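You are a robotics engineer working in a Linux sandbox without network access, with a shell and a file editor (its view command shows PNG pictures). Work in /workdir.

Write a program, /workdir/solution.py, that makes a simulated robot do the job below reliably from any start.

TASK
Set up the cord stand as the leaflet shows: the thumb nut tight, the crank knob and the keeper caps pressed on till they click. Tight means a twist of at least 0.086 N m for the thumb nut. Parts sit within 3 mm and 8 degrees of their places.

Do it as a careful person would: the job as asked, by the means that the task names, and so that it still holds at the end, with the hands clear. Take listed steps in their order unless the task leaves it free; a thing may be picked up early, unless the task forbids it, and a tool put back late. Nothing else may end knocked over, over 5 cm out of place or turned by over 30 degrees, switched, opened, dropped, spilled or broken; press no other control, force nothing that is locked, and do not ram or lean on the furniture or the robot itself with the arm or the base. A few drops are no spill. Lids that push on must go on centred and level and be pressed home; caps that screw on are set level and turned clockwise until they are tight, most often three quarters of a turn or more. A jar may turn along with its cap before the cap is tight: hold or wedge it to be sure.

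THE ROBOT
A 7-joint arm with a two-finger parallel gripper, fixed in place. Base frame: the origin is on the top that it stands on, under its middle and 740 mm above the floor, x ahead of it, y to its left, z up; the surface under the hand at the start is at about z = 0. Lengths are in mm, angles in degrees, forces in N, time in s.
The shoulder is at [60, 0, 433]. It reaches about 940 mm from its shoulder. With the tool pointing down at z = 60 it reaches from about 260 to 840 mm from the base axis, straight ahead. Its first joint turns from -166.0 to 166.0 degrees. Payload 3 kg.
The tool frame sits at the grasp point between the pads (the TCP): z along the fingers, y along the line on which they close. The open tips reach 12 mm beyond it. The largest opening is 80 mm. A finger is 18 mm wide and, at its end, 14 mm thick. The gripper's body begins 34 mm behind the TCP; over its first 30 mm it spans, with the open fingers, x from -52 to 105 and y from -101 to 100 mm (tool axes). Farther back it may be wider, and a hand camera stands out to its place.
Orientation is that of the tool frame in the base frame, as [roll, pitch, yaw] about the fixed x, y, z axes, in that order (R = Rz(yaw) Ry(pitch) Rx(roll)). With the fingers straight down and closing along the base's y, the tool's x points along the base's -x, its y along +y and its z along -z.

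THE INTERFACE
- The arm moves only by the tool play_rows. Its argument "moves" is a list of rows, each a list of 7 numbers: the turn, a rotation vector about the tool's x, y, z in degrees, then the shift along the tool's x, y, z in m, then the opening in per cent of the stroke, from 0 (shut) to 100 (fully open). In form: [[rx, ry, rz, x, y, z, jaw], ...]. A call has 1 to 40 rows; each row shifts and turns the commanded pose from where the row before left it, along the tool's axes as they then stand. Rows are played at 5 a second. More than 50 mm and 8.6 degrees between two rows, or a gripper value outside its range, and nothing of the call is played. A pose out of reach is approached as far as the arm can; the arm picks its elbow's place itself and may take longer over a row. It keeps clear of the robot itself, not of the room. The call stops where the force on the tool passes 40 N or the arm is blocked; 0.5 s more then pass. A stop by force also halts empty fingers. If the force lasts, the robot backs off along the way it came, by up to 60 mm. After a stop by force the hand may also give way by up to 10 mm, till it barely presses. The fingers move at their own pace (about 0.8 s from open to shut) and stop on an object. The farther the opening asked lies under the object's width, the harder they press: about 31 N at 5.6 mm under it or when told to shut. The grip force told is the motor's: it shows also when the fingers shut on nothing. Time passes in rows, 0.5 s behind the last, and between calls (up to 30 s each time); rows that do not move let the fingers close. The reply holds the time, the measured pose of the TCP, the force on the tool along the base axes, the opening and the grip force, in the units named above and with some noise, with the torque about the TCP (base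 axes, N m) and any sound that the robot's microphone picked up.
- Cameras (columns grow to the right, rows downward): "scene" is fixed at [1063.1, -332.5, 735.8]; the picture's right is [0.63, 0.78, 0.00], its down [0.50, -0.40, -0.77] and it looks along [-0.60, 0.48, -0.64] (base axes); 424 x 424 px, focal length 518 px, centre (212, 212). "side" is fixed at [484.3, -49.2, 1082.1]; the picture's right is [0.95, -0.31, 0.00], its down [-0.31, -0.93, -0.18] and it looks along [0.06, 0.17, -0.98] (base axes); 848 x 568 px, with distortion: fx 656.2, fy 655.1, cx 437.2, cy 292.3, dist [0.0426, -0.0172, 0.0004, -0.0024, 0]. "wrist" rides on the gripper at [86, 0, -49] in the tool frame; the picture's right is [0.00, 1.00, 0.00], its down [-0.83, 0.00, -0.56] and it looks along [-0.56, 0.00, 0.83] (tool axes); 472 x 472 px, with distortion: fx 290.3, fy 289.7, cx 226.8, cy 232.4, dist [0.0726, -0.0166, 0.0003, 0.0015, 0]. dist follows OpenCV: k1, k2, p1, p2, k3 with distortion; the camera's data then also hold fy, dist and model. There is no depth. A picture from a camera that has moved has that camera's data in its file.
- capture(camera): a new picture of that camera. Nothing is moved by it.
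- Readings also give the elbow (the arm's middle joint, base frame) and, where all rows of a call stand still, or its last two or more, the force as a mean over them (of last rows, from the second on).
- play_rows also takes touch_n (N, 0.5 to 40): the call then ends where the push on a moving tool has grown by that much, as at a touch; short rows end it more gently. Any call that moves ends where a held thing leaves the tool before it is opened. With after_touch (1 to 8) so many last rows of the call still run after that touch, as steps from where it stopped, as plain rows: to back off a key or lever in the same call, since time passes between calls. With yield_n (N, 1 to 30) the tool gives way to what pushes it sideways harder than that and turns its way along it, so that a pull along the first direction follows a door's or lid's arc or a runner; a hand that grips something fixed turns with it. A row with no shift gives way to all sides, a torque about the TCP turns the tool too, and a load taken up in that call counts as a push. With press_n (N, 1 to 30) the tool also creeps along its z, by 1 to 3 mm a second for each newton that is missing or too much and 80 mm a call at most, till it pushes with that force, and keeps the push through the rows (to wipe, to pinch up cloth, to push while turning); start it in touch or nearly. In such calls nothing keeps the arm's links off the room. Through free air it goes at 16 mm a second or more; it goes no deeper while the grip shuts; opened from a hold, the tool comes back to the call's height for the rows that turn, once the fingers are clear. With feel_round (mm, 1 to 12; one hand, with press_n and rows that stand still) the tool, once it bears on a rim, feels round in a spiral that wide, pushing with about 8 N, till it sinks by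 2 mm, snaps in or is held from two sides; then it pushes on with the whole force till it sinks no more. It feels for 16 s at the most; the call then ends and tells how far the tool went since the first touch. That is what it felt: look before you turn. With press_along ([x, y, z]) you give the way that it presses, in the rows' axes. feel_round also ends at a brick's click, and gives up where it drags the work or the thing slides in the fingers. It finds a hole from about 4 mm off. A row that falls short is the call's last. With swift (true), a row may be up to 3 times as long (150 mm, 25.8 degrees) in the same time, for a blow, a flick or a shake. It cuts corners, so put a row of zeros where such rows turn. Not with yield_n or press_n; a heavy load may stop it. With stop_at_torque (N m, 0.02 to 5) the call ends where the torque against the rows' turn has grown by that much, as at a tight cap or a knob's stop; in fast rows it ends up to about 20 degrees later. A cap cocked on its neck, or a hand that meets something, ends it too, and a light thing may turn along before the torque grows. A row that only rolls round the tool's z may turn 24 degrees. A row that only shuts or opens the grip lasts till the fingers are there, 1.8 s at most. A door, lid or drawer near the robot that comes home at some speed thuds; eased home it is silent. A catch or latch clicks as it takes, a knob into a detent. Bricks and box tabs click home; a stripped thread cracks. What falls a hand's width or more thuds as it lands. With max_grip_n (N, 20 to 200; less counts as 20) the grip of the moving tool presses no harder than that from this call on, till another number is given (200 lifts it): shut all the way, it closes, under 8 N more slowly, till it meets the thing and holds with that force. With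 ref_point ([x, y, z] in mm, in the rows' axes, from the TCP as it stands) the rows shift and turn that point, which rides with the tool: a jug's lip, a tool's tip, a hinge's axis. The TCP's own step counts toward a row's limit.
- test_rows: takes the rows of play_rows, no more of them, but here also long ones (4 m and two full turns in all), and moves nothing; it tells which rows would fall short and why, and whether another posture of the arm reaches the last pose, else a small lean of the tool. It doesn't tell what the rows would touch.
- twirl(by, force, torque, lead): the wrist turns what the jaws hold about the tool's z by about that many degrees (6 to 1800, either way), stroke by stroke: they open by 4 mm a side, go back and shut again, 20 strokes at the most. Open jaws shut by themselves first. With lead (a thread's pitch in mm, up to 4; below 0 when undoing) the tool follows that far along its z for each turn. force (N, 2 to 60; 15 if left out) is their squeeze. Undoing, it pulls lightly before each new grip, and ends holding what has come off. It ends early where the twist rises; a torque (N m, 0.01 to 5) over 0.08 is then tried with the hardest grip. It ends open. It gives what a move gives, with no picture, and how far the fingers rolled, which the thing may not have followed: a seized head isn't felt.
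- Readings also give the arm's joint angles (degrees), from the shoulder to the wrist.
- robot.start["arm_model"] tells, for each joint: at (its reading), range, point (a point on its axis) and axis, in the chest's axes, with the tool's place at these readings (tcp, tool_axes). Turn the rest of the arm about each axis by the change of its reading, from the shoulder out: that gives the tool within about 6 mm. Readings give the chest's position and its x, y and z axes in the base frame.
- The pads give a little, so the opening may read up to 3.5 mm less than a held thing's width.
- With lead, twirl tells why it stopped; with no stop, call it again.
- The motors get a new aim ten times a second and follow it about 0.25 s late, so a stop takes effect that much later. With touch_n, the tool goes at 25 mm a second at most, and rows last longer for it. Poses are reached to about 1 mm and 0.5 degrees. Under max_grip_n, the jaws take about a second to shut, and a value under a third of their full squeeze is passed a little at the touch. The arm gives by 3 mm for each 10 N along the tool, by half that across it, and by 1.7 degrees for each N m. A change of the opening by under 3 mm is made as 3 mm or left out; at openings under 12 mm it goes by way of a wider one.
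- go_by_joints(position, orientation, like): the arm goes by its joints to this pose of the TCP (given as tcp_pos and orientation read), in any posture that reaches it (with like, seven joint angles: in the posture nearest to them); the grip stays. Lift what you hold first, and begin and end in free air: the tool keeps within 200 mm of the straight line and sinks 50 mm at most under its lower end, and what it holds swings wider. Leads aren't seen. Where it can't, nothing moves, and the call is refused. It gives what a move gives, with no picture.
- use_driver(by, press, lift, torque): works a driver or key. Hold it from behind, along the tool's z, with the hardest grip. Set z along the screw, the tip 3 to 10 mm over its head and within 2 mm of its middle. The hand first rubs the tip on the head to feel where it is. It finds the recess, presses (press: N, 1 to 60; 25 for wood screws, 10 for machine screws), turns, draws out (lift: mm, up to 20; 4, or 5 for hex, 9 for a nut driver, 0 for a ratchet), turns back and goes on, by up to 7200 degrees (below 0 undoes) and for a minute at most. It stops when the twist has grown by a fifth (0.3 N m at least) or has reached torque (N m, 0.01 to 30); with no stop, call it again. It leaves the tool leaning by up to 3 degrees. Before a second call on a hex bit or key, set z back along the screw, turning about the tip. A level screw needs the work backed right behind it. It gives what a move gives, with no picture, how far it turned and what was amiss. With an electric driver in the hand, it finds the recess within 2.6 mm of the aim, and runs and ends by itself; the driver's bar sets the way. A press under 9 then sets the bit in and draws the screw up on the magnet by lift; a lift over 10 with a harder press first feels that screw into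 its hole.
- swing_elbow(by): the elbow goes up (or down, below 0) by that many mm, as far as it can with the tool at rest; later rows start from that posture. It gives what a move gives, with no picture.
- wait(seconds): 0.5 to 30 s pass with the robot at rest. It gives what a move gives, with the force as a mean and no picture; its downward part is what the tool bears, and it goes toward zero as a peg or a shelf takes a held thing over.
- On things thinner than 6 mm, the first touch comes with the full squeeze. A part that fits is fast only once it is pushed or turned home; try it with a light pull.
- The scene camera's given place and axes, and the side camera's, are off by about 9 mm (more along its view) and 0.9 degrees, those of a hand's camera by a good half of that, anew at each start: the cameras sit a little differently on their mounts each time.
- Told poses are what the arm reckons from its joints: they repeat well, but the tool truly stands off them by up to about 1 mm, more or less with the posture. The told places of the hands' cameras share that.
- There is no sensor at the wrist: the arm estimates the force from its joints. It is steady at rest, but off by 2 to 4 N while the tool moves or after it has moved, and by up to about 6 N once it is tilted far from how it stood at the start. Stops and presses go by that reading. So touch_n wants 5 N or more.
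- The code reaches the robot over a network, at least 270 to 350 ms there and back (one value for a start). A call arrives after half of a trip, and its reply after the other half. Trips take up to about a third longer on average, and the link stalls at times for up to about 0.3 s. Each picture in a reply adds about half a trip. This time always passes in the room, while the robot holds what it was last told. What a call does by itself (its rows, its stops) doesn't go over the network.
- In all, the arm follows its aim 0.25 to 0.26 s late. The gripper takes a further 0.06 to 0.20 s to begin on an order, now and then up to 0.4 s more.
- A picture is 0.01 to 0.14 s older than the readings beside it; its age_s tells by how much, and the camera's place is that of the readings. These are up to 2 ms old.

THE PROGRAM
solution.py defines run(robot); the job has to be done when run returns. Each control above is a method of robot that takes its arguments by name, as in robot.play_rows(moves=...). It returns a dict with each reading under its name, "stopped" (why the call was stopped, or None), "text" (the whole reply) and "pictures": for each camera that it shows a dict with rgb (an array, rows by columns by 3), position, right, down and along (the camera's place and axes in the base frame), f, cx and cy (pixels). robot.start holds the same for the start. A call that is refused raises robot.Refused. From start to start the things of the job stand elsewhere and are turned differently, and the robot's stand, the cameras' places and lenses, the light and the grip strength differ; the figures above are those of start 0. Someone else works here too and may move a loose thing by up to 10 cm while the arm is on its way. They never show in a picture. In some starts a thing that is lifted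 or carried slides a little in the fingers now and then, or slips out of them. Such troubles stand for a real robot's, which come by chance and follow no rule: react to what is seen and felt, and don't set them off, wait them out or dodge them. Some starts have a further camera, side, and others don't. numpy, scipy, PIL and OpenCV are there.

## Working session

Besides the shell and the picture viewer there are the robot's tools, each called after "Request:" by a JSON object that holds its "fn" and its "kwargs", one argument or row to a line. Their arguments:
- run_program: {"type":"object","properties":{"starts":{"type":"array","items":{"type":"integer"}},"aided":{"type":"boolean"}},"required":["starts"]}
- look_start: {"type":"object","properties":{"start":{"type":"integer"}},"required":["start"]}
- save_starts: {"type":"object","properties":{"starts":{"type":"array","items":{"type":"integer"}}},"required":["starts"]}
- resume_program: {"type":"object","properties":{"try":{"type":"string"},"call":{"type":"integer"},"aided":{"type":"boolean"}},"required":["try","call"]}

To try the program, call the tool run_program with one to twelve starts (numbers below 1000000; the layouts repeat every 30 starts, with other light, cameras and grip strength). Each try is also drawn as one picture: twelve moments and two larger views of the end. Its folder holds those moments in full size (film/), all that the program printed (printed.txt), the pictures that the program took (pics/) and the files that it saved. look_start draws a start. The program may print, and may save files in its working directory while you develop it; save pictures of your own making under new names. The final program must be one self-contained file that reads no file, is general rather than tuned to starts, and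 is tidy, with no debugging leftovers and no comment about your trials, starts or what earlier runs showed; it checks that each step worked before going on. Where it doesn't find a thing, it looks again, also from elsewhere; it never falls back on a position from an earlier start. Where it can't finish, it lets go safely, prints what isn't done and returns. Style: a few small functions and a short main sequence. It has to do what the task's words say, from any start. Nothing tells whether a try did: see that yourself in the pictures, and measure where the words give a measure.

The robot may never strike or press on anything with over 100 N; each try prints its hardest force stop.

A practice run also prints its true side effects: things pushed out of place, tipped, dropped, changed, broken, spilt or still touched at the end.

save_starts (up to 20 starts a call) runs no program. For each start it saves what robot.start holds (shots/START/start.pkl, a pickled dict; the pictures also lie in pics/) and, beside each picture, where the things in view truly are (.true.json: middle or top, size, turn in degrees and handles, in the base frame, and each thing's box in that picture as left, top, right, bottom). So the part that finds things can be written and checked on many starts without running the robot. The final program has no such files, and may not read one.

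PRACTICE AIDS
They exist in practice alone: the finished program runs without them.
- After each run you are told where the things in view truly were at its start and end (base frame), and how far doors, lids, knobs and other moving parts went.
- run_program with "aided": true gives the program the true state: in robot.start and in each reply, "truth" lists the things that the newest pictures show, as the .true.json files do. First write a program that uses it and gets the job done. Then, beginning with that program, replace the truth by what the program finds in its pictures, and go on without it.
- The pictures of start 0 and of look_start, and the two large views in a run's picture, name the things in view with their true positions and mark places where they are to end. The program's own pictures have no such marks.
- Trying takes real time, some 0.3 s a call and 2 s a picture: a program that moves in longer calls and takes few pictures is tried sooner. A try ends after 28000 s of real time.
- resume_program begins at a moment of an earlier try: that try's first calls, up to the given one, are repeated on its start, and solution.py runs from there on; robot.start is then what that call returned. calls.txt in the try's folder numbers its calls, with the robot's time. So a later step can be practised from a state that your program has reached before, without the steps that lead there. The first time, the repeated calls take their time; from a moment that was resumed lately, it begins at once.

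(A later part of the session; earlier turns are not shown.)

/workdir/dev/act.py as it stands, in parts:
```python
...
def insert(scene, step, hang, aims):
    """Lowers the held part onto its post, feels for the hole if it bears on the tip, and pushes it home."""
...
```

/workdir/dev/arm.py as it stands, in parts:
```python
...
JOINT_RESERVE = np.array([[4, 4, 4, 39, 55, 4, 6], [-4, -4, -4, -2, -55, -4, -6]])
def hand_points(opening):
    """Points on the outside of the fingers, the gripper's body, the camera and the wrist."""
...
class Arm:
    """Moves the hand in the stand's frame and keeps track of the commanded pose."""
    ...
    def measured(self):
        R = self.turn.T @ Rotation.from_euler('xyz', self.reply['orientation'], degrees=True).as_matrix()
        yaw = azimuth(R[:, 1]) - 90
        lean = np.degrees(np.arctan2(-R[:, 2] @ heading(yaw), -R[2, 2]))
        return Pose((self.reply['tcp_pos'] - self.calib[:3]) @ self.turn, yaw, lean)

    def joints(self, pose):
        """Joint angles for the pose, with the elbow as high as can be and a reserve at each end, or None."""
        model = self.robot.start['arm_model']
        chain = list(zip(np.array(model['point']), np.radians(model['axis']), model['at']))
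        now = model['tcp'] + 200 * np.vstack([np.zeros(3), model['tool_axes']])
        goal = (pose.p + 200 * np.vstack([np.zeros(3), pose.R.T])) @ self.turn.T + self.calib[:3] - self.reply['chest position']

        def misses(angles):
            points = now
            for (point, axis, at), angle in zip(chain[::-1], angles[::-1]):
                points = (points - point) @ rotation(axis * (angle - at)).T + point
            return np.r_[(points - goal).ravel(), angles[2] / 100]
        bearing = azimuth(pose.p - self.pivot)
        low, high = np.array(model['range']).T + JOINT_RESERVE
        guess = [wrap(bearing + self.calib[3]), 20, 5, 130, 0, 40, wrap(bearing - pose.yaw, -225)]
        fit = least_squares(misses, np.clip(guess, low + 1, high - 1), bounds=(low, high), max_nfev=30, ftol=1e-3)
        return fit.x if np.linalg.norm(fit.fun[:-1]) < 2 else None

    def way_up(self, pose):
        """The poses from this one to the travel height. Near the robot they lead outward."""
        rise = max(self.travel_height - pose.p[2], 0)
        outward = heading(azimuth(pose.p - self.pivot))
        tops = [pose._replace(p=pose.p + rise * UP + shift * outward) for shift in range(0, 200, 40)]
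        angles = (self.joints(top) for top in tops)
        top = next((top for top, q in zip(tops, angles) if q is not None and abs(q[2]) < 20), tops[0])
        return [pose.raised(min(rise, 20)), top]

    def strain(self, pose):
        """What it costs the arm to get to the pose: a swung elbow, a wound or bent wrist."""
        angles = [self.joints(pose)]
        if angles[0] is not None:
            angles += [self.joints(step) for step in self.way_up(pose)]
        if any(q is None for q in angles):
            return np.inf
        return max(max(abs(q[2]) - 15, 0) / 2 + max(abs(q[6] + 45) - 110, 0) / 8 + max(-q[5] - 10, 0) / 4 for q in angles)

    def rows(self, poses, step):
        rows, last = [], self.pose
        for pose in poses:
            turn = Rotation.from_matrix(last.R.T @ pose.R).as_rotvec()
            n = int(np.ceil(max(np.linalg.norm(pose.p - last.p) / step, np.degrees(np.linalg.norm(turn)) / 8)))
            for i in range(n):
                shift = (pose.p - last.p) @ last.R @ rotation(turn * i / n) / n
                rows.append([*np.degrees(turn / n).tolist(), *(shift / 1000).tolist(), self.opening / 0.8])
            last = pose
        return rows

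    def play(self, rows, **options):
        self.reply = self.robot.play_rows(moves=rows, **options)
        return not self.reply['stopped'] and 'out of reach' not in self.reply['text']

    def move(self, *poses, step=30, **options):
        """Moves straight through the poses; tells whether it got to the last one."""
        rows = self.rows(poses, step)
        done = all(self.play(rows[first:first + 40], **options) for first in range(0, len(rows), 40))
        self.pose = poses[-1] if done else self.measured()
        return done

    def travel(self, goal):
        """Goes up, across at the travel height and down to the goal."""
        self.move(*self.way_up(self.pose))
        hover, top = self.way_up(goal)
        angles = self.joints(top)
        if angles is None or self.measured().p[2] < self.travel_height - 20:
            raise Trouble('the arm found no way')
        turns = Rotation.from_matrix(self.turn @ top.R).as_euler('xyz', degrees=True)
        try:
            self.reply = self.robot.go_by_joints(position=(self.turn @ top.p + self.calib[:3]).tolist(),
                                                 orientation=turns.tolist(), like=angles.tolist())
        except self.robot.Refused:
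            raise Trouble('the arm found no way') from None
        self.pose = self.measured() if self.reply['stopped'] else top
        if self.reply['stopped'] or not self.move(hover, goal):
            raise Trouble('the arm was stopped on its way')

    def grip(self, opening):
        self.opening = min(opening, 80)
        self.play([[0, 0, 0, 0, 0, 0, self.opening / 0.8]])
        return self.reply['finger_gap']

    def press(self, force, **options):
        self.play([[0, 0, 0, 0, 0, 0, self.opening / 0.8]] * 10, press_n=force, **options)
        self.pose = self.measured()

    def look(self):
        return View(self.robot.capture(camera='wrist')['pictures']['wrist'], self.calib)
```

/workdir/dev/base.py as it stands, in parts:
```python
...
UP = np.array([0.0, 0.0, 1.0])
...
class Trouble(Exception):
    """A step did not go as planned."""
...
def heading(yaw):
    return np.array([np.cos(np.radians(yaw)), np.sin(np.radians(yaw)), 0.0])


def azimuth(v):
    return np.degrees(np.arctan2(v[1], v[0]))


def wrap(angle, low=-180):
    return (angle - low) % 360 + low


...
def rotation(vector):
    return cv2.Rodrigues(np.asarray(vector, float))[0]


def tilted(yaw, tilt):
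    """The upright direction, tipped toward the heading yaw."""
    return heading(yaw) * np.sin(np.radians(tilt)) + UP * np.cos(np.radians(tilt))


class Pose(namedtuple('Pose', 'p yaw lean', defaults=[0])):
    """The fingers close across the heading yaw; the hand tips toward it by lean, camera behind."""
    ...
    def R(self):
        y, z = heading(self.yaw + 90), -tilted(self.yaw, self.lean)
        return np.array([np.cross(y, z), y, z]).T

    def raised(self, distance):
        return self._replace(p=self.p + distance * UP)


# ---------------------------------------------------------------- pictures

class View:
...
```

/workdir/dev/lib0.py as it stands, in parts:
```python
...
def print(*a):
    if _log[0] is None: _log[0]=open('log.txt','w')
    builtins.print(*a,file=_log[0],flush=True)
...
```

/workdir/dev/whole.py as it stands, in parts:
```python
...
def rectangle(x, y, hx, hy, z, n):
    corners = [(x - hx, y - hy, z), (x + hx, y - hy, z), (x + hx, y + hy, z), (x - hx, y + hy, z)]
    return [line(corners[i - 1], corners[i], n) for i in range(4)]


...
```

```bash
cd /workdir; for s in 0 2 7 9 10; do echo "=== $s"; grep -E "loose|hyp|TROUBLE|> take|> mount|NEW" runs/014_start$s/log.txt | cut -c1-900 | awk '!/found no way/ || c++<2' | grep -v -E "guide eye|eye" | head -34 | cut -c1-200; grep -m1 "^loose" runs/014_start$s/log.txt | cut -c1-1500; done 2>&1 | head -150
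```

```text
=== 0
> mount  tension disc 49 [call 119]
  hyp c-12.4 q0.89 m10.9 t0 | c9.6 q0.21 m25.7 t90 | c9.8 q0.22 m26.4 t90 tension disc@[178.1 -19.7  18. ] t0 az0 truth d=[-0.3  0.2  1. ] tilt 0 yaw 0
> take  tension disc@[178.1 -19.7  19. ] t0 az0 P([178.1 -19.7  29. ] y135 l0) [call 131]
> mount  tension disc 55 [call 159]
  hyp c-13.7 q0.88 m7.9 t0 | c9.5 q0.18 m24.1 t90 | c9.5 q0.23 m26.1 t90 tension disc@[233.1 -19.5  17.9] t0 az0 truth d=[-0.4  0.   1.1] tilt 0 yaw 0
> take  tension disc@[233.1 -19.5  19. ] t0 az0 P([233.1 -19.5  29. ] y0 l0) [call 171]
> mount  spring 61 [call 199]
  hyp c-0.4 q0.70 m25.2 t90 | c0.1 q0.70 m28.2 t0 | c0.5 q0.70 m27.0 t90 spring@[ -9.4 -62.1  15. ] t90 az9 truth d=[317.2 -64.3 -10. ] tilt 90 yaw -159
! mount TROUBLE the hand has no room or does not reach there
> mount  spring 61 [call 213]
  hyp c-2.0 q0.70 m22.0 t90 | c-1.7 q0.70 m22.6 t90 | c-1.1 q0.70 m21.8 t65 spring@[ -6.9 -63.3  23. ] t90 az-157 truth d=[314.8 -63.1 -18. ] tilt 90 yaw -159
! mount TROUBLE the hand has no room or does not reach there
> mount  spring 61 [call 227]
  hyp c-1.4 q0.70 m23.2 t90 | c-1.0 q0.70 m26.0 t0 | c-0.7 q0.70 m22.6 t51 spring@[ -5.8 -63.1  24.7] t90 az18 truth d=[313.6 -63.3 -19.7] tilt 90 yaw -159
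! mount TROUBLE the hand has no room or does not reach there
> mount  thumb nut 83 [call 241]
  hyp c-9.8 q0.61 m4.6 t0 | c-0.7 q0.44 m14.3 t90 | c0.2 q0.39 m13.9 t90 thumb nut@[ -11.8 -171.5    5.9] t0 az0 truth d=[-0.3 -0.2  1.1] tilt 0 yaw 144
> take  thumb nut@[ -11.8 -171.5    6.5] t0 az0 P([ -11.8 -171.5   13.5] y30 l0) [call 253]
> mount  pinch roller 49 [call 285]
  hyp c-14.7 q0.82 m3.4 t0 | c0.1 q0.41 m14.5 t90 | c0.8 q0.37 m14.4 t90 pinch roller@[ 270.8 -173.     6.4] t0 az0 truth d=[0.1 0.5 0.6] tilt 0 yaw -99
> take  pinch roller@[ 270.8 -173.     7. ] t0 az0 P([ 270.8 -173.    13.5] y0 l0) [call 297]
> mount  measuring wheel 49 [call 325]
  hyp c-11.0 q0.78 m9.4 t0 | c10.9 q0.26 m30.4 t90 | c11.2 q0.24 m30.2 t90 measuring wheel@[195.  102.9  14.7] t0 az0 truth d=[-0.4  0.6  6.3] tilt 0 yaw 167
> take  measuring wheel@[195.  102.9  15. ] t0 az0 P([195.  102.9  34.5] y166 l0) [call 337]
> mount  crank knob 61 [call 365]
  hyp c-15.0 q0.78 m2.2 t90 | c-7.3 q0.58 m6.0 t90 | c5.4 q0.23 m22.4 t0 crank knob@[287.3 -52.7  16.8] t90 az45 truth d=[-0.5  0.3  0.2] tilt 90 yaw 135
! mount TROUBLE the hand has no room or does not reach there
> mount  crank knob 61 [call 391]
  hyp c-13.6 q0.72 m2.4 t90 | c-6.7 q0.56 m5.8 t90 | c4.1 q0.31 m22.5 t0 crank knob@[287.3 -52.6  16.7] t90 az45 truth d=[-0.6  0.2  0.3] tilt 90 yaw 135
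! mount TROUBLE the hand has no room or does not reach there
> mount  crank knob 61 [call 417]
  hyp c-15.0 q0.78 m2.1 t90 | c-8.7 q0.65 m5.1 t90 | c4.9 q0.28 m23.3 t0 crank knob@[287.3 -52.8  16.7] t90 az45 truth d=[-0.5  0.4  0.3] tilt 90 yaw 135
! mount TROUBLE the hand has no room or does not reach there
> mount  cord spool 23 [call 443]
loose ['-9.0 guide eye@[-260.  -15.   47.] t0 az0', '-9.0 guide eye@[-190.  -15.   47.] t0 az0', '-9.0 tension disc@[178. -20.  19.] t0 az0', '-9.0 tension disc@[233. -20.  19.] t0 az0', '3.7 pinch roller@[  6.9 -60.7  28. ] t0 az0', '4.8 spring@[-134.1   58.7   17. ] t0 az0', '2.3 cord spool@[-293.4  147.1   27.5] t0 az0', '3.5 cord spool@[-94.3 146.3  27.5] t0 az0', '5.9 thumb nut@[201.3 257.3   6.5] t0 az0', '5.8 thumb nut@[161.7 253.4   6.5] t0 az0', '0.9 measuring wheel@[191.3 102.9  15. ] t0 az0', '1.5 spring@[ -5.6 -64.7  29. ] t0 az0', '2.5 pinch roller@[-215.7 -178.4    7. ] t0 az0', '1.3 keeper cap@[-301.7 -113.5   17. ] t0 az0', '1.0 keeper cap@[-214.6 -177.5    8. ] t0 az0', '1.0 keeper cap@[  68.  -183.6    8. ] t0 az0', '2.4 spring@[ 22.5 -62.5  29. ] t0 az0', '1.5 thumb nut@[ -12.3 -170.9    6.5] t0 az0', '3.8 spring@[ 306.5 -128.2    8. ] t0 az0', '0.9 pinch roller@[ 270.8 -172.4    7. ] t0 az0', '0.9 crank knob@[283.7 -54.4  22. ] t0 az0']
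=== 2
> mount  tension disc 49 [call 119]
  hyp c-10.8 q0.81 m10.9 t0 | c7.7 q0.29 m25.1 t90 | c8.5 q0.25 m24.9 t90 tension disc@[178.  -19.9  18. ] t0 az0 truth d=[-0.5 -0.2  1. ] tilt 0 yaw -0
> take  tension disc@[178.  -19.9  19. ] t0 az0 P([178.  -19.9  29. ] y-165 l0) [call 131]
> mount  tension disc 55 [call 159]
  hyp c-14.0 q0.85 m6.1 t0 | c7.9 q0.30 m26.0 t90 | c9.2 q0.23 m25.5 t90 tension disc@[232.7 -19.7  18.2] t0 az0 truth d=[-0.1 -0.4  0.8] tilt 0 yaw -0
> take  tension disc@[232.7 -19.7  19. ] t0 az0 P([232.7 -19.7  29. ] y135 l0) [call 171]
> mount  spring 61 [call 199]
  hyp c-10.6 q0.70 m6.8 t0 | c-5.1 q0.70 m15.8 t90 | c-4.9 q0.70 m16.2 t90 spring@[ 252.  -128.3    8.2] t0 az0 truth d=[-1.  -0.7 -0.2] tilt 0 yaw 34
> take  spring@[ 252.  -128.3    8. ] t0 az0 P([ 252.  -128.3   22.7] y120 l5) [call 211]
! take TROUBLE the spring is not in the fingers
! mount TROUBLE the spring is not in the fingers
> mount  spring 61 [call 223]
  hyp c-0.4 q0.70 m25.1 t90 | c-0.3 q0.70 m25.4 t90 | c0.2 q0.70 m28.4 t0 spring@[ -6.7 -64.   20.5] t90 az-25 truth d=[257.7 -65.  -12.5] tilt 0 yaw 34
! mount TROUBLE the hand has no room or does not reach there
> mount  spring 61 [call 237]
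  hyp c-1.2 q0.70 m23.6 t90 | c-0.6 q0.70 m26.8 t0 | c-0.1 q0.70 m23.7 t69 spring@[ -6.3 -63.4  24.5] t90 az-157 truth d=[257.2 -65.6 -16.5] tilt 0 yaw 34
! mount TROUBLE the hand has no room or does not reach there
> mount  thumb nut 83 [call 251]
  hyp c-9.9 q0.64 m5.6 t0 | c-0.5 q0.41 m13.2 t90 | c0.2 q0.40 m14.6 t90 thumb nut@[ 104.3 -134.1    6.5] t0 az0 truth d=[-1.1  0.2  0.5] tilt 0 yaw 80
> take  thumb nut@[ 104.3 -134.1    6.5] t0 az0 P([ 104.3 -134.1   22. ] y135 l0) [call 263]
> mount  pinch roller 49 [call 295]
  hyp c-11.5 q0.70 m5.0 t0 | c1.7 q0.35 m15.6 t90 | c2.3 q0.31 m15.0 t90 pinch roller@[353.5 -44.8   6.6] t0 az0 truth d=[ 0.1 -0.1  0.4] tilt 0 yaw 93
> take  pinch roller@[353.5 -44.8   7. ] t0 az0 P([353.5 -44.8  14.9] y105 l15) [call 307]
! take TROUBLE the arm was stopped on its way
! mount TROUBLE the arm was stopped on its way
> mount  pinch roller 49 [call 312]
  hyp c-11.6 q0.69 m4.3 t0 | c0.6 q0.40 m15.4 t90 | c0.9 q0.36 m14.4 t90 pinch roller@[353.7 -44.7   6.5] t0 az0 truth d=[-0.1 -0.2  0.5] tilt 0 yaw 93
> take  pinch roller@[353.7 -44.7   7. ] t0 az0 P([353.7 -44.7  14.9] y105 l15) [call 324]
! take TROUBLE the arm was stopped on its way
! mount TROUBLE the arm was stopped on its way
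> mount  pinch roller 49 [call 329]
  hyp c-11.6 q0.66 m3.4 t0 | c1.0 q0.38 m15.0 t90 | c1.9 q0.34 m15.3 t90 pinch roller@[353.6 -45.    6.4] t0 az0 truth d=[-0.1  0.1  0.6] tilt 0 yaw 93
> take  pinch roller@[353.6 -45.    7. ] t0 az0 P([353.6 -45.   14.9] y150 l15) [call 341]
  NEW roller [ -29.8 -220.2    7. ] 0 [call 363]
loose ['-9.0 guide eye@[-260.  -15.   47.] t0 az0', '-9.0 guide eye@[-190.  -15.   47.] t0 az0', '-9.0 tension disc@[178. -20.  19.] t0 az0', '-9.0 tension disc@[233. -20.  19.] t0 az0', '3.6 pinch roller@[  63.2 -116.7   16. ] t0 az0', '1.8 cord spool@[-272.2   98.8   36.5] t0 az0', '3.7 pinch roller@[  4.6 -61.4  28. ] t0 az0', '3.4 cord spool@[-91.2 143.7  27.5] t0 az0', '6.2 thumb nut@[122.1 258.5   6.5] t0 az0', '1.0 measuring wheel@[205.9  94.2  15. ] t0 az0', '2.9 spring@[ 23.5 -65.6  29. ] t0 az0', '1.4 keeper cap@[-295.6 -165.3    8. ] t0 az0', '1.3 keeper cap@[-238.7 -115.    17. ] t0 az0', '2.2 spring@[ -8.4 -65.7  29. ] t0 az0', '1.2 keeper cap@[  61.4 -114.8   17. ] t0 az0', '1.9 thumb nut@[ 103.4 -132.9    6.5] t0 az0', '1.1 crank knob@[246.7 -89.   22. ] t0 az0', '1.0 spring@[ 253.  -129.4    8. ] t0 az0', '1.4 pinch roller@[353.9 -46.2   7. ] t0 az0']
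=== 7
! inspect TROUBLE the arm was stopped on its way
! mount TROUBLE the arm was stopped on its way
> mount  tension disc 49 [call 123]
  hyp c-14.2 q0.89 m7.4 t0 | c8.7 q0.28 m26.4 t90 | c9.4 q0.22 m25.6 t90 tension disc@[177.6 -20.   17.9] t0 az0 truth d=[-0.2 -0.4  1.1] tilt 0 yaw 0
> take  tension disc@[177.6 -20.   19. ] t0 az0 P([177.6 -20.   29. ] y150 l0) [call 135]
> mount  tension disc 55 [call 163]
  hyp c-14.6 q0.88 m6.2 t0 | c7.2 q0.33 m25.7 t90 | c9.0 q0.22 m24.6 t90 tension disc@[232.7 -19.9  18.2] t0 az0 truth d=[-0.1 -0.5  0.8] tilt 0 yaw 0
> take  tension disc@[232.7 -19.9  19. ] t0 az0 P([232.7 -19.9  29. ] y135 l0) [call 175]
> mount  spring 61 [call 203]
  hyp c-2.3 q0.70 m21.3 t90 | c-1.7 q0.70 m24.6 t0 | c-1.4 q0.70 m23.1 t90 spring@[ -7.5 -63.9  23.1] t90 az-27 truth d=[321.4  23.  -18.1] tilt 90 yaw 90
! mount TROUBLE the hand has no room or does not reach there
> mount  spring 61 [call 217]
  hyp c-2.7 q0.70 m20.6 t90 | c-2.0 q0.70 m22.0 t90 | c-1.3 q0.70 m23.4 t90 spring@[ -7.8 -63.6  22.4] t90 az30 truth d=[321.7  22.8 -17.4] tilt 90 yaw 90
! mount TROUBLE the hand has no room or does not reach there
> mount  spring 61 [call 231]
  hyp c-1.9 q0.70 m22.2 t90 | c-1.3 q0.70 m23.4 t90 | c-0.9 q0.70 m26.1 t0 spring@[ -7.5 -63.6  23.5] t90 az158 truth d=[321.4  22.7 -18.5] tilt 90 yaw 90
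! mount TROUBLE the hand has no room or does not reach there
> mount  thumb nut 83 [call 245]
  hyp c-8.5 q0.75 m8.9 t43 | c0.9 q0.32 m14.5 t0 | c1.8 q0.34 m13.2 t26 thumb nut@[ -75.4 -127.8   10. ] t43 az-90 truth d=[ 0.4 -0.8  0. ] tilt 44 yaw 135
> take  thumb nut@[ -75.4 -127.8   13.3] t43 az-90 P([ -75.4 -132.5   18.4] y-90 l40) [call 257]
  NEW nut [ -90.5 -241.8    7. ] 0 [call 279]
  hyp c-10.3 q0.61 m3.6 t0 | c-1.8 q0.47 m13.1 t90 | c-1.4 q0.46 m13.4 t90 thumb nut@[ -91.  -241.5    5.8] t0 az0 truth d=[ 0.5 -0.3  1.2] tilt 0 yaw 126
> take  thumb nut@[ -91.  -241.5    6.5] t0 az0 P([ -91.  -241.5   13.5] y120 l0) [call 287]
> mount  pinch roller 49 [call 319]
  hyp c-12.0 q0.75 m6.1 t0 | c0.3 q0.40 m14.5 t90 | c0.5 q0.41 m15.2 t90 pinch roller@[ 296.5 -178.7    6.5] t0 az0 truth d=[ 0.5 -0.7  0.5] tilt 0 yaw 118
> take  pinch roller@[ 296.5 -178.7    7. ] t0 az0 P([ 296.5 -178.7   15.6] y-180 l50) [call 331]
! take TROUBLE the arm was stopped on its way
! mount TROUBLE the arm was stopped on its way
> mount  pinch roller 49 [call 336]
  hyp c-13.0 q0.80 m6.1 t0 | c-0.4 q0.42 m14.0 t90 | c1.0 q0.39 m15.7 t90 pinch roller@[ 296.6 -178.7    6.2] t0 az0 truth d=[ 0.3 -0.8  0.8] tilt 0 yaw 118
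> take  pinch roller@[ 296.6 -178.7    7. ] t0 az0 P([ 296.6 -178.7   15.6] y-180 l50) [call 348]
! take TROUBLE the arm was stopped on its way
! mount TROUBLE the arm was stopped on its way
> mount  pinch roller 49 [call 353]
loose ['-9.0 guide eye@[-260.  -15.   47.] t0 az0', '-9.0 guide eye@[-190.  -15.   47.] t0 az0', '-9.0 tension disc@[178. -20.  19.] t0 az0', '-9.0 tension disc@[233. -20.  19.] t0 az0', '1.2 cord spool@[-182.1   64.1   36.5] t0 az0', '4.7 pinch roller@[  5.4 -61.3  28. ] t0 az0', '6.6 thumb nut@[ 71.6 266.    6.5] t0 az0', '2.1 thumb nut@[139.2  20.7  27.5] t0 az0', '1.3 pinch roller@[ 297.  -180.2    7. ] t0 az0', '1.2 crank knob@[321.3 -99.4  13. ] t0 az0', '3.0 spring@[313.5 -40.    8. ] t0 az0', '1.1 measuring wheel@[211.4  63.2  15. ] t0 az0', '2.1 spring@[ 26.2 -59.6  29. ] t0 az0', '1.3 cord spool@[-264.6   45.    36.5] t0 az0', '2.2 keeper cap@[-380.9 -163.7    8. ] t0 az0', '1.6 keeper cap@[-317.6  -81.9    8. ] t0 az0', '1.6 spring@[ -8.8 -65.7  29. ] t0 az0', '0.9 keeper cap@[  73.1 -114.2   17. ] t0 az0', '0.7 thumb nut@[ -77.6 -130.2    6.5] t0 az0']
=== 9
> mount  tension disc 49 [call 119]
  hyp c-15.5 q0.87 m3.7 t0 | c1.5 q0.42 m18.0 t90 | c11.5 q0.20 m28.9 t90 tension disc@[177.8 -20.4  18.1] t0 az0 truth d=[-0.7  1.3  0.9] tilt 0 yaw -0
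> take  tension disc@[177.8 -20.4  19. ] t0 az0 P([177.8 -20.4  29.7] y30 l5) [call 131]
! take TROUBLE the fingers met something
! mount TROUBLE the fingers met something
> mount  tension disc 49 [call 139]
  hyp c-15.7 q0.88 m3.5 t0 | c2.0 q0.41 m18.3 t90 tension disc@[177.8 -20.1  18.7] t0 az0 truth d=[-0.7  1.1  0.3] tilt 0 yaw -0
> take  tension disc@[177.8 -20.1  19. ] t0 az0 P([177.8 -20.1  29.7] y30 l5) [call 151]
! take TROUBLE the fingers met something
! mount TROUBLE the fingers met something
> mount  tension disc 49 [call 159]
  hyp c-17.1 q0.93 m3.0 t0 | c1.1 q0.44 m17.7 t90 | c9.9 q0.26 m28.0 t90 tension disc@[177.8 -20.2  18.3] t0 az0 truth d=[-0.6  1.2  0.7] tilt 0 yaw -0
> take  tension disc@[177.8 -20.2  19. ] t0 az0 P([177.8 -20.2  29.7] y30 l5) [call 171]
! take TROUBLE the fingers met something
! mount TROUBLE the fingers met something
> mount  tension disc 55 [call 179]
  hyp c-16.6 q0.91 m3.1 t0 | c2.9 q0.36 m18.4 t90 tension disc@[177.8 -20.2  18.2] t0 az0 truth d=[-0.7  1.2  0.8] tilt 0 yaw -0
> take  tension disc@[177.8 -20.2  19. ] t0 az0 P([177.8 -20.2  29.7] y30 l5) [call 191]
! take TROUBLE the fingers met something
! mount TROUBLE the fingers met something
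> mount  tension disc 55 [call 199]
  hyp c-15.9 q0.89 m3.6 t0 | c2.5 q0.38 m18.3 t90 | c9.2 q0.28 m27.7 t90 tension disc@[177.9 -20.1  18.5] t0 az0 truth d=[-0.8  1.1  0.5] tilt 0 yaw -0
> take  tension disc@[177.9 -20.1  19. ] t0 az0 P([177.9 -20.1  29.7] y30 l5) [call 211]
! take TROUBLE the fingers met something
! mount TROUBLE the fingers met something
> mount  tension disc 55 [call 219]
  hyp c-16.7 q0.92 m3.4 t0 | c1.7 q0.41 m18.0 t90 | c7.1 q0.31 m24.6 t90 tension disc@[177.7 -20.   18.3] t0 az0 truth d=[-0.6  1.   0.7] tilt 0 yaw -0
> take  tension disc@[177.7 -20.   19. ] t0 az0 P([177.7 -20.   29.7] y30 l5) [call 231]
! take TROUBLE the fingers met something
! mount TROUBLE the fingers met something
> mount  spring 61 [call 239]
  hyp c0.0 q0.70 m26.1 t90 | c0.5 q0.70 m26.9 t90 | c0.9 q0.70 m29.8 t0 spring@[-26.6 -45.4  49.2] t90 az2 truth d=[450.4  15.6 -41.2] tilt 0 yaw -28
! mount TROUBLE the hand has no room or does not reach there
> mount  spring 61 [call 253]
loose ['-9.0 guide eye@[-260.  -15.   47.] t0 az0', '-9.0 guide eye@[-190.  -15.   47.] t0 az0', '-9.0 tension disc@[178. -20.  19.] t0 az0', '-9.0 tension disc@[233. -20.  19.] t0 az0', '5.1 pinch roller@[  6.5 -60.6  28. ] t0 az0', '2.4 cord spool@[-119.5  116.2   36.5] t0 az0', '2.9 thumb nut@[148.7 244.5   6.5] t0 az0', '6.3 thumb nut@[248.8 242.9   6.5] t0 az0', '1.2 measuring wheel@[205.8  63.7  15. ] t0 az0', '1.6 spring@[425.  -31.3   8. ] t0 az0', '1.8 spring@[ 27.8 -59.7  29. ] t0 az0', '1.7 cord spool@[-288.9   37.    36.5] t0 az0', '1.2 keeper cap@[-185.6 -114.3   17. ] t0 az0', '0.9 keeper cap@[-290.  -152.8    8. ] t0 az0', '1.2 keeper cap@[-247.  -206.1    8. ] t0 az0', '1.6 spring@[ -6.4 -63.3  29. ] t0 az0', '1.5 thumb nut@[ -88.1 -174.6    6.5] t0 az0', '3.4 keeper cap@[ 275.2 -127.4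    8. ] t0 az0', '1.4 pinch roller@[ 343.9 -111.3    7. ] t0 az0', '1.0 crank knob@[330.9 -11.4  13. ] t0 az0']
=== 10
> mount  tension disc 49 [call 119]
  hyp c-13.6 q0.86 m7.0 t0 | c8.6 q0.24 m25.0 t90 | c9.3 q0.24 m26.1 t90 tension disc@[177.8 -20.   17.8] t0 az0 truth d=[1.5 0.7 1.2] tilt 0 yaw -0
> take  tension disc@[177.8 -20.   19. ] t0 az0 P([177.8 -20.   29. ] y-165 l0) [call 131]
> mount  tension disc 55 [call 159]
  hyp c-13.5 q0.79 m4.6 t0 | c7.3 q0.30 m24.6 t90 | c8.7 q0.29 m27.0 t90 tension disc@[233.  -19.9  17.8] t0 az0 truth d=[1.5 0.5 1.2] tilt 0 yaw -0
```

```bash
cd /workdir; grep -A14 "> take  spring" runs/014_start2/log.txt | cut -c1-200 | head -16; grep -A9 -m1 "> take  tension" runs/014_start9/log.txt | cut -c1-330; python3 - <<'E'
import cv2,numpy as np
ims=[cv2.imread(f'/workdir/runs/014_start{s}/clutter.png') for s in (0,1,2,7,9,10)]
for im in ims:
    im[:]=np.where(im>0,100+im//2,0)
    cv2.rectangle(im,((700-305)//4,(500-120)//4),((700+305)//4,(500+120)//4),(0,255,0),1)
    cv2.rectangle(im,(0,0),(349,249),(0,0,255),1)
cv2.imwrite('/tmp/cl.png',np.vstack([np.hstack(ims[:3]),np.hstack(ims[3:])]))
E
```

```text
> take  spring@[ 252.  -128.3    8. ] t0 az0 P([ 252.  -128.3   22.7] y120 l5) [call 211]
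   #212 play_rows 3  t=394 [319.7, 112.5, 170.1] F [1.7, -0.7, -2.0] gap 80.1 J [11, 2, 12, 164, 5, 34, -175] 
   #213 go_by_joints 0  t=400 [317.4, 132.0, 169.7] F [1.9, 0.1, -1.0] gap 80.1 J [16, -1, 14, 172, 18, 13, 27] 
   #214 play_rows 5  t=402 [246.9, 95.7, 67.2] F [0.7, 0.3, -0.7] gap 80.1 J [-10, 41, 40, 170, 50, -29, -7] 
  cover 0.74 spring@[ 252.  -128.3    8. ] t0 az0 truth d=[-1.  -0.7  0. ] tilt 0 yaw 34
   #216 play_rows 1  t=404 [246.9, 95.8, 67.3] F [0.5, 0.1, -0.9] gap 31.8 J [-10, 41, 40, 171, 50, -29, -7] 
   #217 play_rows 7 {'touch_n': 12} t=406 [247.2, 96.4, 37.3] F [0.9, 0.4, 0.7] gap 31.8 J [-6, 48, 32, 168, 40, -33, -1] 
   #218 play_rows 6 {'touch_n': 12} t=408 [246.8, 96.1, 29.0] F [1.8, 2.6, 0.1] gap 31.8 J [-3, 48, 28, 167, 35, -33, 3] 
   #219 play_rows 1  t=410 [246.8, 96.1, 29.0] F [1.8, 2.6, 0.2] gap 0.0 J [-3, 48, 28, 167, 35, -33, 3] 
   #220 play_rows 4  t=412 [246.7, 95.9, 54.1] F [0.7, 1.7, -1.9] gap 0.0 J [-3, 41, 31, 171, 37, -29, 4] 
  inhand [] tcp err [-0.  -0.1  6.4]
! take TROUBLE the spring is not in the fingers
! mount TROUBLE the spring is not in the fingers
   #222 play_rows 2  t=413 [247.0, 96.0, 83.7] F [2.5, -0.2, -0.9] gap 0.0 J [-8, 33, 39, 174, 47, -24, -1] 
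   #223 play_rows 1  t=416 [247.0, 96.1, 83.7] F [2.4, -0.3, -1.2] gap 80.1 J [-7, 33, 39, 173, 47, -23, -1] 
> take  tension disc@[177.8 -20.4  19. ] t0 az0 P([177.8 -20.4  29.7] y30 l5) [call 131]
   #132 play_rows 3  t=246 [290.4, -203.2, 170.7] F [-1.3, -0.4, -1.2] gap 80.0 J [-40, 2, -2, 166, 5, 22, -172] 
   #133 go_by_joints 0  t=253 [296.2, -189.8, 169.7] F [-1.0, 0.0, 0.1] gap 80.0 J [-29, 1, -6, 170, 25, 12, 45] 
   #134 play_rows 5  t=255 [233.9, -139.7, 75.2] F [-0.2, -0.1, 2.0] gap 80.0 J [-29, 28, 3, 156, 128, 5, -50] 
  cover 0.89 tension disc@[177.8 -20.4  19. ] t0 az0 truth d=[-0.7  1.3  0. ] tilt 0 yaw -0
   #136 play_rows 1  t=257 [233.5, -140.1, 75.0] F [0.0, -0.5, 1.8] gap 49.9 J [-29, 28, 3, 156, 128, 5, -50] 
   #137 play_rows 6 {'touch_n': 12} t=258 [233.3, -140.3, 70.3] F [-0.4, -1.1, 1.8] gap 49.9 J [-28, 29, 2, 156, 129, 5, -51] ["out of reach, approached as far as the arm can: row 2 (row 2: the arm would meet the robot's body; short by 5.0 mm and 0.0 degrees)"]
! take TROUBLE the fingers met something
! mount TROUBLE the fingers met something
   #138 play_rows 1  t=259 [233.7, -140.2, 100.4] F [0.0, -0.6, -0.3] gap 49.9 J [-37, 22, 12, 160, 119, 1, -41] 
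```

View /tmp/cl.png

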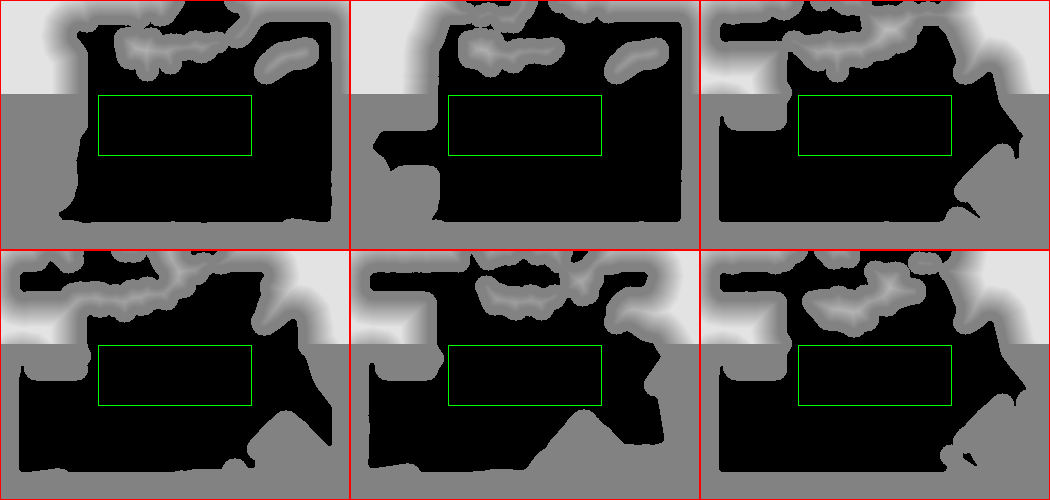

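```bash
cd /workdir/dev; cp -r /workdir/dev /workdir/dev_v1; python3 - <<'E'
import re
s=open('arm.py').read()
a=s.index('    def joints(self, pose):'); b=s.index('    def rows(self')
s=s[:a]+'''    def joints(self, pose):
        """Joint angles for the pose, with the elbow high and a reserve at each end, and by how far they miss it."""
        model = self.robot.start['arm_model']
        chain = list(zip(np.array(model['point']), np.radians(model['axis']), model['at']))
        now = model['tcp'] + 200 * np.vstack([np.zeros(3), model['tool_axes']])
        goal = (pose.p + 200 * np.vstack([np.zeros(3), pose.R.T])) @ self.turn.T + self.calib[:3] - self.reply['chest position']

        def misses(angles):
            points = now
            for (point, axis, at), angle in zip(chain[::-1], angles[::-1]):
                points = (points - point) @ rotation(axis * (angle - at)).T + point
            return np.r_[(points - goal).ravel(), angles[2] / 100]
        bearing = self.bearing(pose.p)
        low, high = np.array(model['range']).T + JOINT_RESERVE
        guess = [wrap(bearing + self.calib[3]), 20, 5, 130, 0, 40, wrap(bearing - pose.yaw, -225)]
        fit = least_squares(misses, np.clip(guess, low + 1, high - 1), bounds=(low, high), max_nfev=30, ftol=1e-3)
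        return fit.x, np.linalg.norm(fit.fun[:-1]) / 2

    def bearing(self, point):
        return azimuth(point - self.pivot)

    def distance(self, points):
        return np.linalg.norm((points - self.pivot)[..., :2], axis=-1)

    def in_reach(self, point):
        """The nearest point over which the upright hand moves with ease."""
        return self.pivot + np.clip(self.distance(point), 340, 720) * heading(self.bearing(point)) + point[2] * UP

    def way_up(self, pose):
        """The poses from this one to an upright one at the travel height, in easy reach and off the leaflet."""
        x, y, z = pose.p
        top = self.in_reach(np.array([x, y if z > 280 else min(y, 110), max(z, self.travel_height)]))
        return [pose.raised(min(top[2] - z, max(0.6 * self.distance(pose.p) - 90, 10), 90)), Pose(top, pose.yaw)]

    def strain(self, pose):
        """What it costs the arm to get to the pose: a swung elbow, a wound or bent wrist."""
        if abs(wrap(self.bearing(pose.p) - pose.yaw + 45)) > 155:
            return np.inf
        q, miss = self.joints(pose)
        return miss + max(abs(q[2]) - 15, 0) / 2 + max(abs(q[6] + 45) - 110, 0) / 8 + max(-q[5] - 10, 0) / 4

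'''+s[b:]
a=s.index('    def move(self, *poses'); b=s.index('    def grip(self')
s=s[:a]+'''    def move(self, *poses, step=30, **options):
        """Moves straight through the poses; tells whether it got to the last one."""
        rows = self.rows(poses, step)
        done = all(self.play(rows[first:first + 40], **options) for first in range(0, len(rows), 40))
        done = done and np.linalg.norm(self.measured().p - poses[-1].p) < 2.5
        self.pose = poses[-1] if done else self.measured()
        return done

    def rise(self):
        for _ in range(3):
            if self.move(*self.way_up(self.pose)):
                return
            self.move(self.pose._replace(p=self.pose.p + 30 * heading(self.bearing(self.pose.p)) + 10 * UP))
        if self.pose.p[2] < 150:
            raise Trouble('the arm does not get up')

    def cross(self, top):
        """Goes to an upright pose by the joints, in legs that are too short to swing wide."""
        for point in np.linspace(self.pose.p, top.p, int(np.linalg.norm(top.p - self.pose.p) / 260) + 2)[1:]:
            pose = Pose(self.in_reach(point), top.yaw + self.bearing(point) - self.bearing(top.p))
            turns = Rotation.from_matrix(self.turn @ pose.R).as_euler('xyz', degrees=True)
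            try:
                self.reply = self.robot.go_by_joints(position=(self.turn @ pose.p + self.calib[:3]).tolist(),
                                                     orientation=turns.tolist(), like=self.joints(pose)[0].tolist())
            except self.robot.Refused:
                return False
            self.pose = self.measured() if self.reply['stopped'] else pose
            if self.reply['stopped']:
                raise Trouble('the arm was stopped on its way')
        return True

    def travel(self, goal, *further):
        """Goes up, across and down to the goal, unless the way there, on to the further poses or back falls short."""
        self.rise()
        hover, top = self.way_up(goal)
        round_trip = [hover, goal, *further, *self.way_up([goal, *further][-1])]
        if not self.cross(top) or self.robot.test_rows(moves=self.rows(round_trip, 50))['would fall short']:
            return False
        return self.move(hover, goal)

'''+s[b:]
open('arm.py','w').write(s)
s=open('base.py').read()
s=s.replace('''        return self._replace(p=self.p + distance * UP)
''','''        return self._replace(p=self.p + distance * UP)

    def backed(self, distance):
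        return self._replace(p=self.p + distance * tilted(self.yaw, self.lean))
''')
open('base.py','w').write(s)
E
cat > /workdir/solution.py <<'E'
import sys,pickle
sys.path.insert(0,'/workdir/dev')
from arm import *
def run(robot):
    arm=Arm(robot); arm.opening=40
    rng=np.random.default_rng(int(abs(robot.start['tcp_pos'][0])*10)); out=[]
    H=hand_points(40); arm.travel_height=290
    arm.rise()
    first=True
    while len(out)<260:
        b=rng.uniform(-95,55); d=rng.uniform(120,270); rel=rng.uniform(-110,200); lean=rng.choice([-35,-25,-15,0,0,0,10,20,35,50])
        pose=Pose(arm.pivot+d*heading(b)+rng.choice([15,15,25])*UP,b+rel,lean)
        near=arm.distance(pose.p+H@pose.R.T).min()
        if near<75: continue
        arm.travel_height=170
        goal=pose.backed(45); hover,top=arm.way_up(goal)
        # the probe stays high: the descent to the travel height is part of the test
        high=top.raised(120)
        if not arm.cross(high): out.append((b,d,rel,lean,pose.p[2],near,None,None,'nocross')); continue
        trip=[top,hover,goal,pose,pose.raised(15),*arm.way_up(pose.raised(15))]
        rows=arm.rows(trip,50)
        r=robot.test_rows(moves=rows)
        if first: print({k:v for k,v in r.items() if k!='pictures'}); first=False
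        ends=np.cumsum([len(arm.rows(trip[:i+1],50))-len(arm.rows(trip[:i],50)) for i in range(len(trip))])
        out.append((b,d,rel,lean,pose.p[2],near,arm.joints(pose),(r['would fall short'],ends),r['text']))
    pickle.dump(out,open('probe.pkl','wb'))
E
```

```text
(no output)
```

Request:
{"fn": "run_program", "kwargs": {
  "starts": [7,9],
  "aided": true
}}

```text
start 7: the program crashed; ended at 8 s after 4 calls; force stops 0; side effects: none; picture: runs/017_start7/film.png
truly, at the start (base frame, mm): cord spool middle [737.0, 269.0, 37.0], turned -135.0 degrees; guide eye middle [689.0, 308.0, 33.0], turned -45.0 degrees; tension disc middle [376.0, 2.0, 19.0], turned -135.0 degrees; cord spool middle [692.0, 198.0, 37.0], turned -135.0 degrees; guide eye middle [640.0, 258.0, 33.0], turned -45.0 degrees; tension disc middle [337.0, -37.0, 19.0], turned -135.0 degrees; tension spring middle [266.0, -80.0, 5.0], turned -45.0 degrees; measuring wheel middle [415.0, -80.0, 21.0], turned -135.0 degrees; pinch roller middle [180.0, 30.0, 7.0], turned -17.0 degrees; thumb nut middle [479.0, 257.0, 10.0], turned 0.0 degrees; crank knob middle [218.0, -43.0, 8.0], turned -176.0 degrees; keeper cap middle [670.0, 500.0, 8.0], turned -170.0 degrees; keeper cap middle [683.0, 397.0, 8.0], turned 13.0 degrees; keeper cap middle [383.0, 143.0, 17.0], turned -116.0 degrees
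truly, at the end (base frame, mm): cord spool middle [737.0, 269.0, 37.0], turned -135.0 degrees; guide eye middle [689.0, 308.0, 33.0], turned -45.0 degrees; tension disc middle [376.0, 2.0, 19.0], turned -135.0 degrees; cord spool middle [692.0, 198.0, 37.0], turned -135.0 degrees; guide eye middle [640.0, 258.0, 33.0], turned -45.0 degrees; tension disc middle [337.0, -37.0, 19.0], turned -135.0 degrees; tension spring middle [266.0, -80.0, 5.0], turned -45.0 degrees; measuring wheel middle [415.0, -80.0, 21.0], turned -135.0 degrees; pinch roller middle [180.0, 30.0, 7.0], turned -17.0 degrees; thumb nut middle [479.0, 257.0, 10.0], turned 0.0 degrees; crank knob middle [218.0, -43.0, 8.0], turned -176.0 degrees; keeper cap middle [670.0, 500.0, 8.0], turned -170.0 degrees; keeper cap middle [683.0, 397.0, 8.0], turned 13.0 degrees; keeper cap middle [383.0, 143.0, 17.0], turned -116.0 degrees; cord stand base middle [516.0, 113.0, 51.0], turned -135.0 degrees; cord stand parts board middle [516.0, 113.0, 10.0], turned -135.0 degrees
'yaw': -45.0, 'tilt': 0, 'foot_top_z': [9.0, 56.0]}, {'name': 'tension disc', 'centre': [376.0, 2.0, 19.0], 'size': [30.0, 30.0, 6.0], 'yaw': -135.0, 'tilt': 0, 'foot_top_z': [16.0, 22.0]}, {'name': 'cord spool', 'centre': [692.0, 198.0, 37.0], 'size': [51.0, 51.0, 55.0], 'yaw': -135.0, 'tilt': 0, 'foot_top_z': [9.0, 64.0]}, {'name': 'guide eye', 'centre': [640.0, 258.0, 33.0], 'size': [8.0, 18.0, 47.0], 'yaw': -45.0, 'tilt': 0, 'foot_top_z': [9.0, 56.0]}, {'name': 'tension disc', 'centre': [337.0, -37.0, 19.0], 'size': [30.0, 30.0, 6.0], 'yaw': -135.0, 'tilt': 0, 'foot_top_z': [16.0, 22.0]}, {'name': 'tension spring', 'centre': [266.0, -80.0, 5.0], 'size': [12.0, 12.0, 16.0], 'yaw': -45.0, 'tilt': 90, 'foot_top_z': [-2.0, 13.0]}, {'name':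 'measuring wheel', 'centre': [415.0, -80.0, 21.0], 'size': [80.0, 80.0, 24.0], 'yaw': -135.0, 'tilt': 0, 'foot_top_z': [9.0, 33.0]}, {'name': 'pinch roller', 'centre': [180.0, 30.0, 7.0], 'size': [24.0, 24.0, 14.0], 'yaw': -17.0, 'tilt': 0, 'foot_top_z': [0.0, 14.0]}, {'name': 'thumb nut', 'centre': [479.0, 257.0, 10.0], 'size': [25.0, 25.0, 13.0], 'yaw': 0.0, 'tilt': 44, 'foot_top_z': [-6.0, 27.0]}, {'name': 'crank knob', 'centre': [218.0, -43.0, 8.0], 'size': [16.0, 16.0, 26.0], 'yaw': -176.0, 'tilt': 90, 'foot_top_z': [-3.0, 19.0]}, {'name': 'keeper cap', 'centre': [670.0, 500.0, 8.0], 'size': [20.0, 20.0, 16.0], 'yaw': -170.0, 'tilt': 0, 'foot_top_z': [0.0, 16.0]}, {'name': 'keeper cap', 'centre': [683.0, 397.0, 8.0], 'size': [20.0, 20.0, 16.0], 'yaw': 13.0, 'tilt': 0, 'foot_top_z': [0.0, 16.0]}, {'name': 'keeper cap', 'centre': [383.0, 143.0, 17.0], 'size': [20.0, 20.0, 16.0], 'yaw': -116.0, 'tilt': 0, 'foot_top_z': [9.0, 25.0]}, {'name': 'cord stand base', 'centre': [516.0, 113.0, 51.0], 'size': [264.0, 150.0, 84.0], 'yaw': -135.0, 'tilt': 0, 'foot_top_z': [9.0, 93.0]}, {'name': 'cord stand parts board', 'centre': [516.0, 113.0, 10.0], 'size': [610.0, 240.0, 19.0], 'yaw': -135.0, 'tilt': 0, 'foot_top_z': [0.0, 19.0]}]}
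Traceback (most recent call last):
  File "solution.py", line 25, in run
    out.append((b,d,rel,lean,pose.p[2],near,arm.joints(pose),(r['would fall short'],ends),r['text']))
                                                              ~^^^^^^^^^^^^^^^^^^^^
KeyError: 'would fall short'

start 9: the program crashed; ended at 6 s after 4 calls; force stops 0; side effects: none; picture: runs/017_start9/film.png
truly, at the start (base frame, mm): cord spool middle [607.0, 150.0, 37.0], turned -152.0 degrees; guide eye middle [548.0, 166.0, 33.0], turned -45.0 degrees; tension disc middle [235.0, -140.0, 19.0], turned -135.0 degrees; cord spool middle [542.0, -26.0, 37.0], turned 144.0 degrees; guide eye middle [499.0, 117.0, 33.0], turned -45.0 degrees; tension disc middle [196.0, -179.0, 19.0], turned -135.0 degrees; tension spring middle [53.0, -307.0, 8.0], turned -163.0 degrees; measuring wheel middle [274.0, -221.0, 21.0], turned -135.0 degrees; pinch roller middle [52.0, -193.0, 7.0], turned -176.0 degrees; thumb nut middle [313.0, 158.0, 7.0], turned 99.0 degrees; crank knob middle [133.0, -256.0, 8.0], turned -138.0 degrees; keeper cap middle [403.0, 293.0, 8.0], turned -157.0 degrees; keeper cap middle [472.0, 286.0, 8.0], turned -69.0 degrees; keeper cap middle [424.0, 184.0, 17.0], turned 33.0 degrees; cord stand leaflet middle [518.0, -275.0, 133.0], turned -137.0 degrees; cord stand base middle [375.0, -28.0, 51.0], turned -135.0 degrees
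truly, at the end (base frame, mm): cord spool middle [607.0, 150.0, 37.0], turned -152.0 degrees; guide eye middle [548.0, 166.0, 33.0], turned -45.0 degrees; tension disc middle [235.0, -140.0, 19.0], turned -135.0 degrees; cord spool middle [542.0, -26.0, 37.0], turned 144.0 degrees; guide eye middle [499.0, 117.0, 33.0], turned -45.0 degrees; tension disc middle [196.0, -179.0, 19.0], turned -135.0 degrees; tension spring middle [53.0, -307.0, 8.0], turned -163.0 degrees; measuring wheel middle [274.0, -221.0, 21.0], turned -135.0 degrees; pinch roller middle [52.0, -193.0, 7.0], turned -176.0 degrees; thumb nut middle [313.0, 158.0, 7.0], turned 99.0 degrees; crank knob middle [133.0, -256.0, 8.0], turned -138.0 degrees; keeper cap middle [403.0, 293.0, 8.0], turned -157.0 degrees; keeper cap middle [472.0, 286.0, 8.0], turned -69.0 degrees; keeper cap middle [424.0, 184.0, 17.0], turned 33.0 degrees; blue cloth middle [252.0, -499.0, 22.0], its own corners [[255.0, -533.0, 9.0], [156.0, -603.0, 10.0], [251.0, -575.0, 25.0], [255.0, -388.0, 1.0]], 21% lying open; cord stand leaflet middle [518.0, -275.0, 133.0], turned -137.0 degrees
': 0, 'foot_top_z': [16.0, 22.0]}, {'name': 'cord spool', 'centre': [542.0, -26.0, 37.0], 'size': [51.0, 51.0, 55.0], 'yaw': 144.0, 'tilt': 0, 'foot_top_z': [9.0, 64.0]}, {'name': 'guide eye', 'centre': [499.0, 117.0, 33.0], 'size': [8.0, 18.0, 47.0], 'yaw': -45.0, 'tilt': 0, 'foot_top_z': [9.0, 56.0]}, {'name': 'tension disc', 'centre': [196.0, -179.0, 19.0], 'size': [30.0, 30.0, 6.0], 'yaw': -135.0, 'tilt': 0, 'foot_top_z': [16.0, 22.0]}, {'name': 'tension spring', 'centre': [53.0, -307.0, 8.0], 'size': [12.0, 12.0, 16.0], 'yaw': -163.0, 'tilt': 0, 'foot_top_z': [0.0, 16.0]}, {'name': 'measuring wheel', 'centre': [274.0, -221.0, 21.0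], 'size': [80.0, 80.0, 24.0], 'yaw': -135.0, 'tilt': 0, 'foot_top_z': [9.0, 33.0]}, {'name': 'pinch roller', 'centre': [52.0, -193.0, 7.0], 'size': [24.0, 24.0, 14.0], 'yaw': -176.0, 'tilt': 0, 'foot_top_z': [0.0, 14.0]}, {'name': 'thumb nut', 'centre': [313.0, 158.0, 7.0], 'size': [25.0, 25.0, 13.0], 'yaw': 99.0, 'tilt': 0, 'foot_top_z': [0.0, 13.0]}, {'name': 'crank knob', 'centre': [133.0, -256.0, 8.0], 'size': [16.0, 16.0, 26.0], 'yaw': -138.0, 'tilt': 90, 'foot_top_z': [0.0, 16.0]}, {'name': 'keeper cap', 'centre': [403.0, 293.0, 8.0], 'size': [20.0, 20.0, 16.0], 'yaw': -157.0, 'tilt': 0, 'foot_top_z': [0.0, 16.0]}, {'name': 'keeper cap', 'centre': [472.0, 286.0, 8.0], 'size': [20.0, 20.0, 16.0], 'yaw': -69.0, 'tilt': 0, 'foot_top_z': [0.0, 16.0]}, {'name': 'keeper cap', 'centre': [424.0, 184.0, 17.0], 'size': [20.0, 20.0, 16.0], 'yaw': 33.0, 'tilt': 0, 'foot_top_z': [9.0, 25.0]}, {'name': 'blue cloth', 'centre': [252.0, -499.0, 22.0], 'corners': [[331.0, -441.0, 3.0], [253.0, -359.0, 1.0], [156.0, -603.0, 10.0], [230.0, -593.0, 2.0]], 'top_z': 65.0, 'own_corners': [[255.0, -533.0, 9.0], [156.0, -603.0, 10.0], [251.0, -575.0, 25.0], [255.0, -388.0, 1.0]], 'lies_open': 0.21}, {'name': 'cord stand leaflet', 'centre': [518.0, -275.0, 133.0], 'size': [420.0, 193.0, 265.0], 'yaw': -137.0, 'tilt': 0, 'foot_top_z': [0.0, 265.0]}]}
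Traceback (most recent call last):
  File "solution.py", line 25, in run
    out.append((b,d,rel,lean,pose.p[2],near,arm.joints(pose),(r['would fall short'],ends),r['text']))
                                                              ~^^^^^^^^^^^^^^^^^^^^
KeyError: 'would fall short'
```

```bash
cd /workdir; head -c 500 runs/017_start7/printed.txt; sed -i "s/r\['would fall short'\]/r.get('would fall short')/; /if first:/d" solution.py; sed -i "s/test_rows(moves=self.rows(round_trip, 50))\['would fall short'\]/test_rows(moves=self.rows(round_trip, 50)).get('would fall short')/" dev/arm.py; sed -i 's/len(out)<260/len(out)<500/' solution.py
```

```text
{'stopped': None, 'text': 'every row is in reach', 'every row is in reach': '', 'truth': [{'name': 'cord spool', 'centre': [737.0, 269.0, 37.0], 'size': [51.0, 51.0, 55.0], 'yaw': -135.0, 'tilt': 0, 'foot_top_z': [9.0, 64.0]}, {'name': 'guide eye', 'centre': [689.0, 308.0, 33.0], 'size': [8.0, 18.0, 47.0], 'yaw': -45.0, 'tilt': 0, 'foot_top_z': [9.0, 56.0]}, {'name': 'tension disc', 'centre': [376.0, 2.0, 19.0], 'size': [30.0, 30.0, 6.0], 'yaw': -135.0, 'tilt': 0, 'foot_top_z': [16.0, 22.0]}, {'
```

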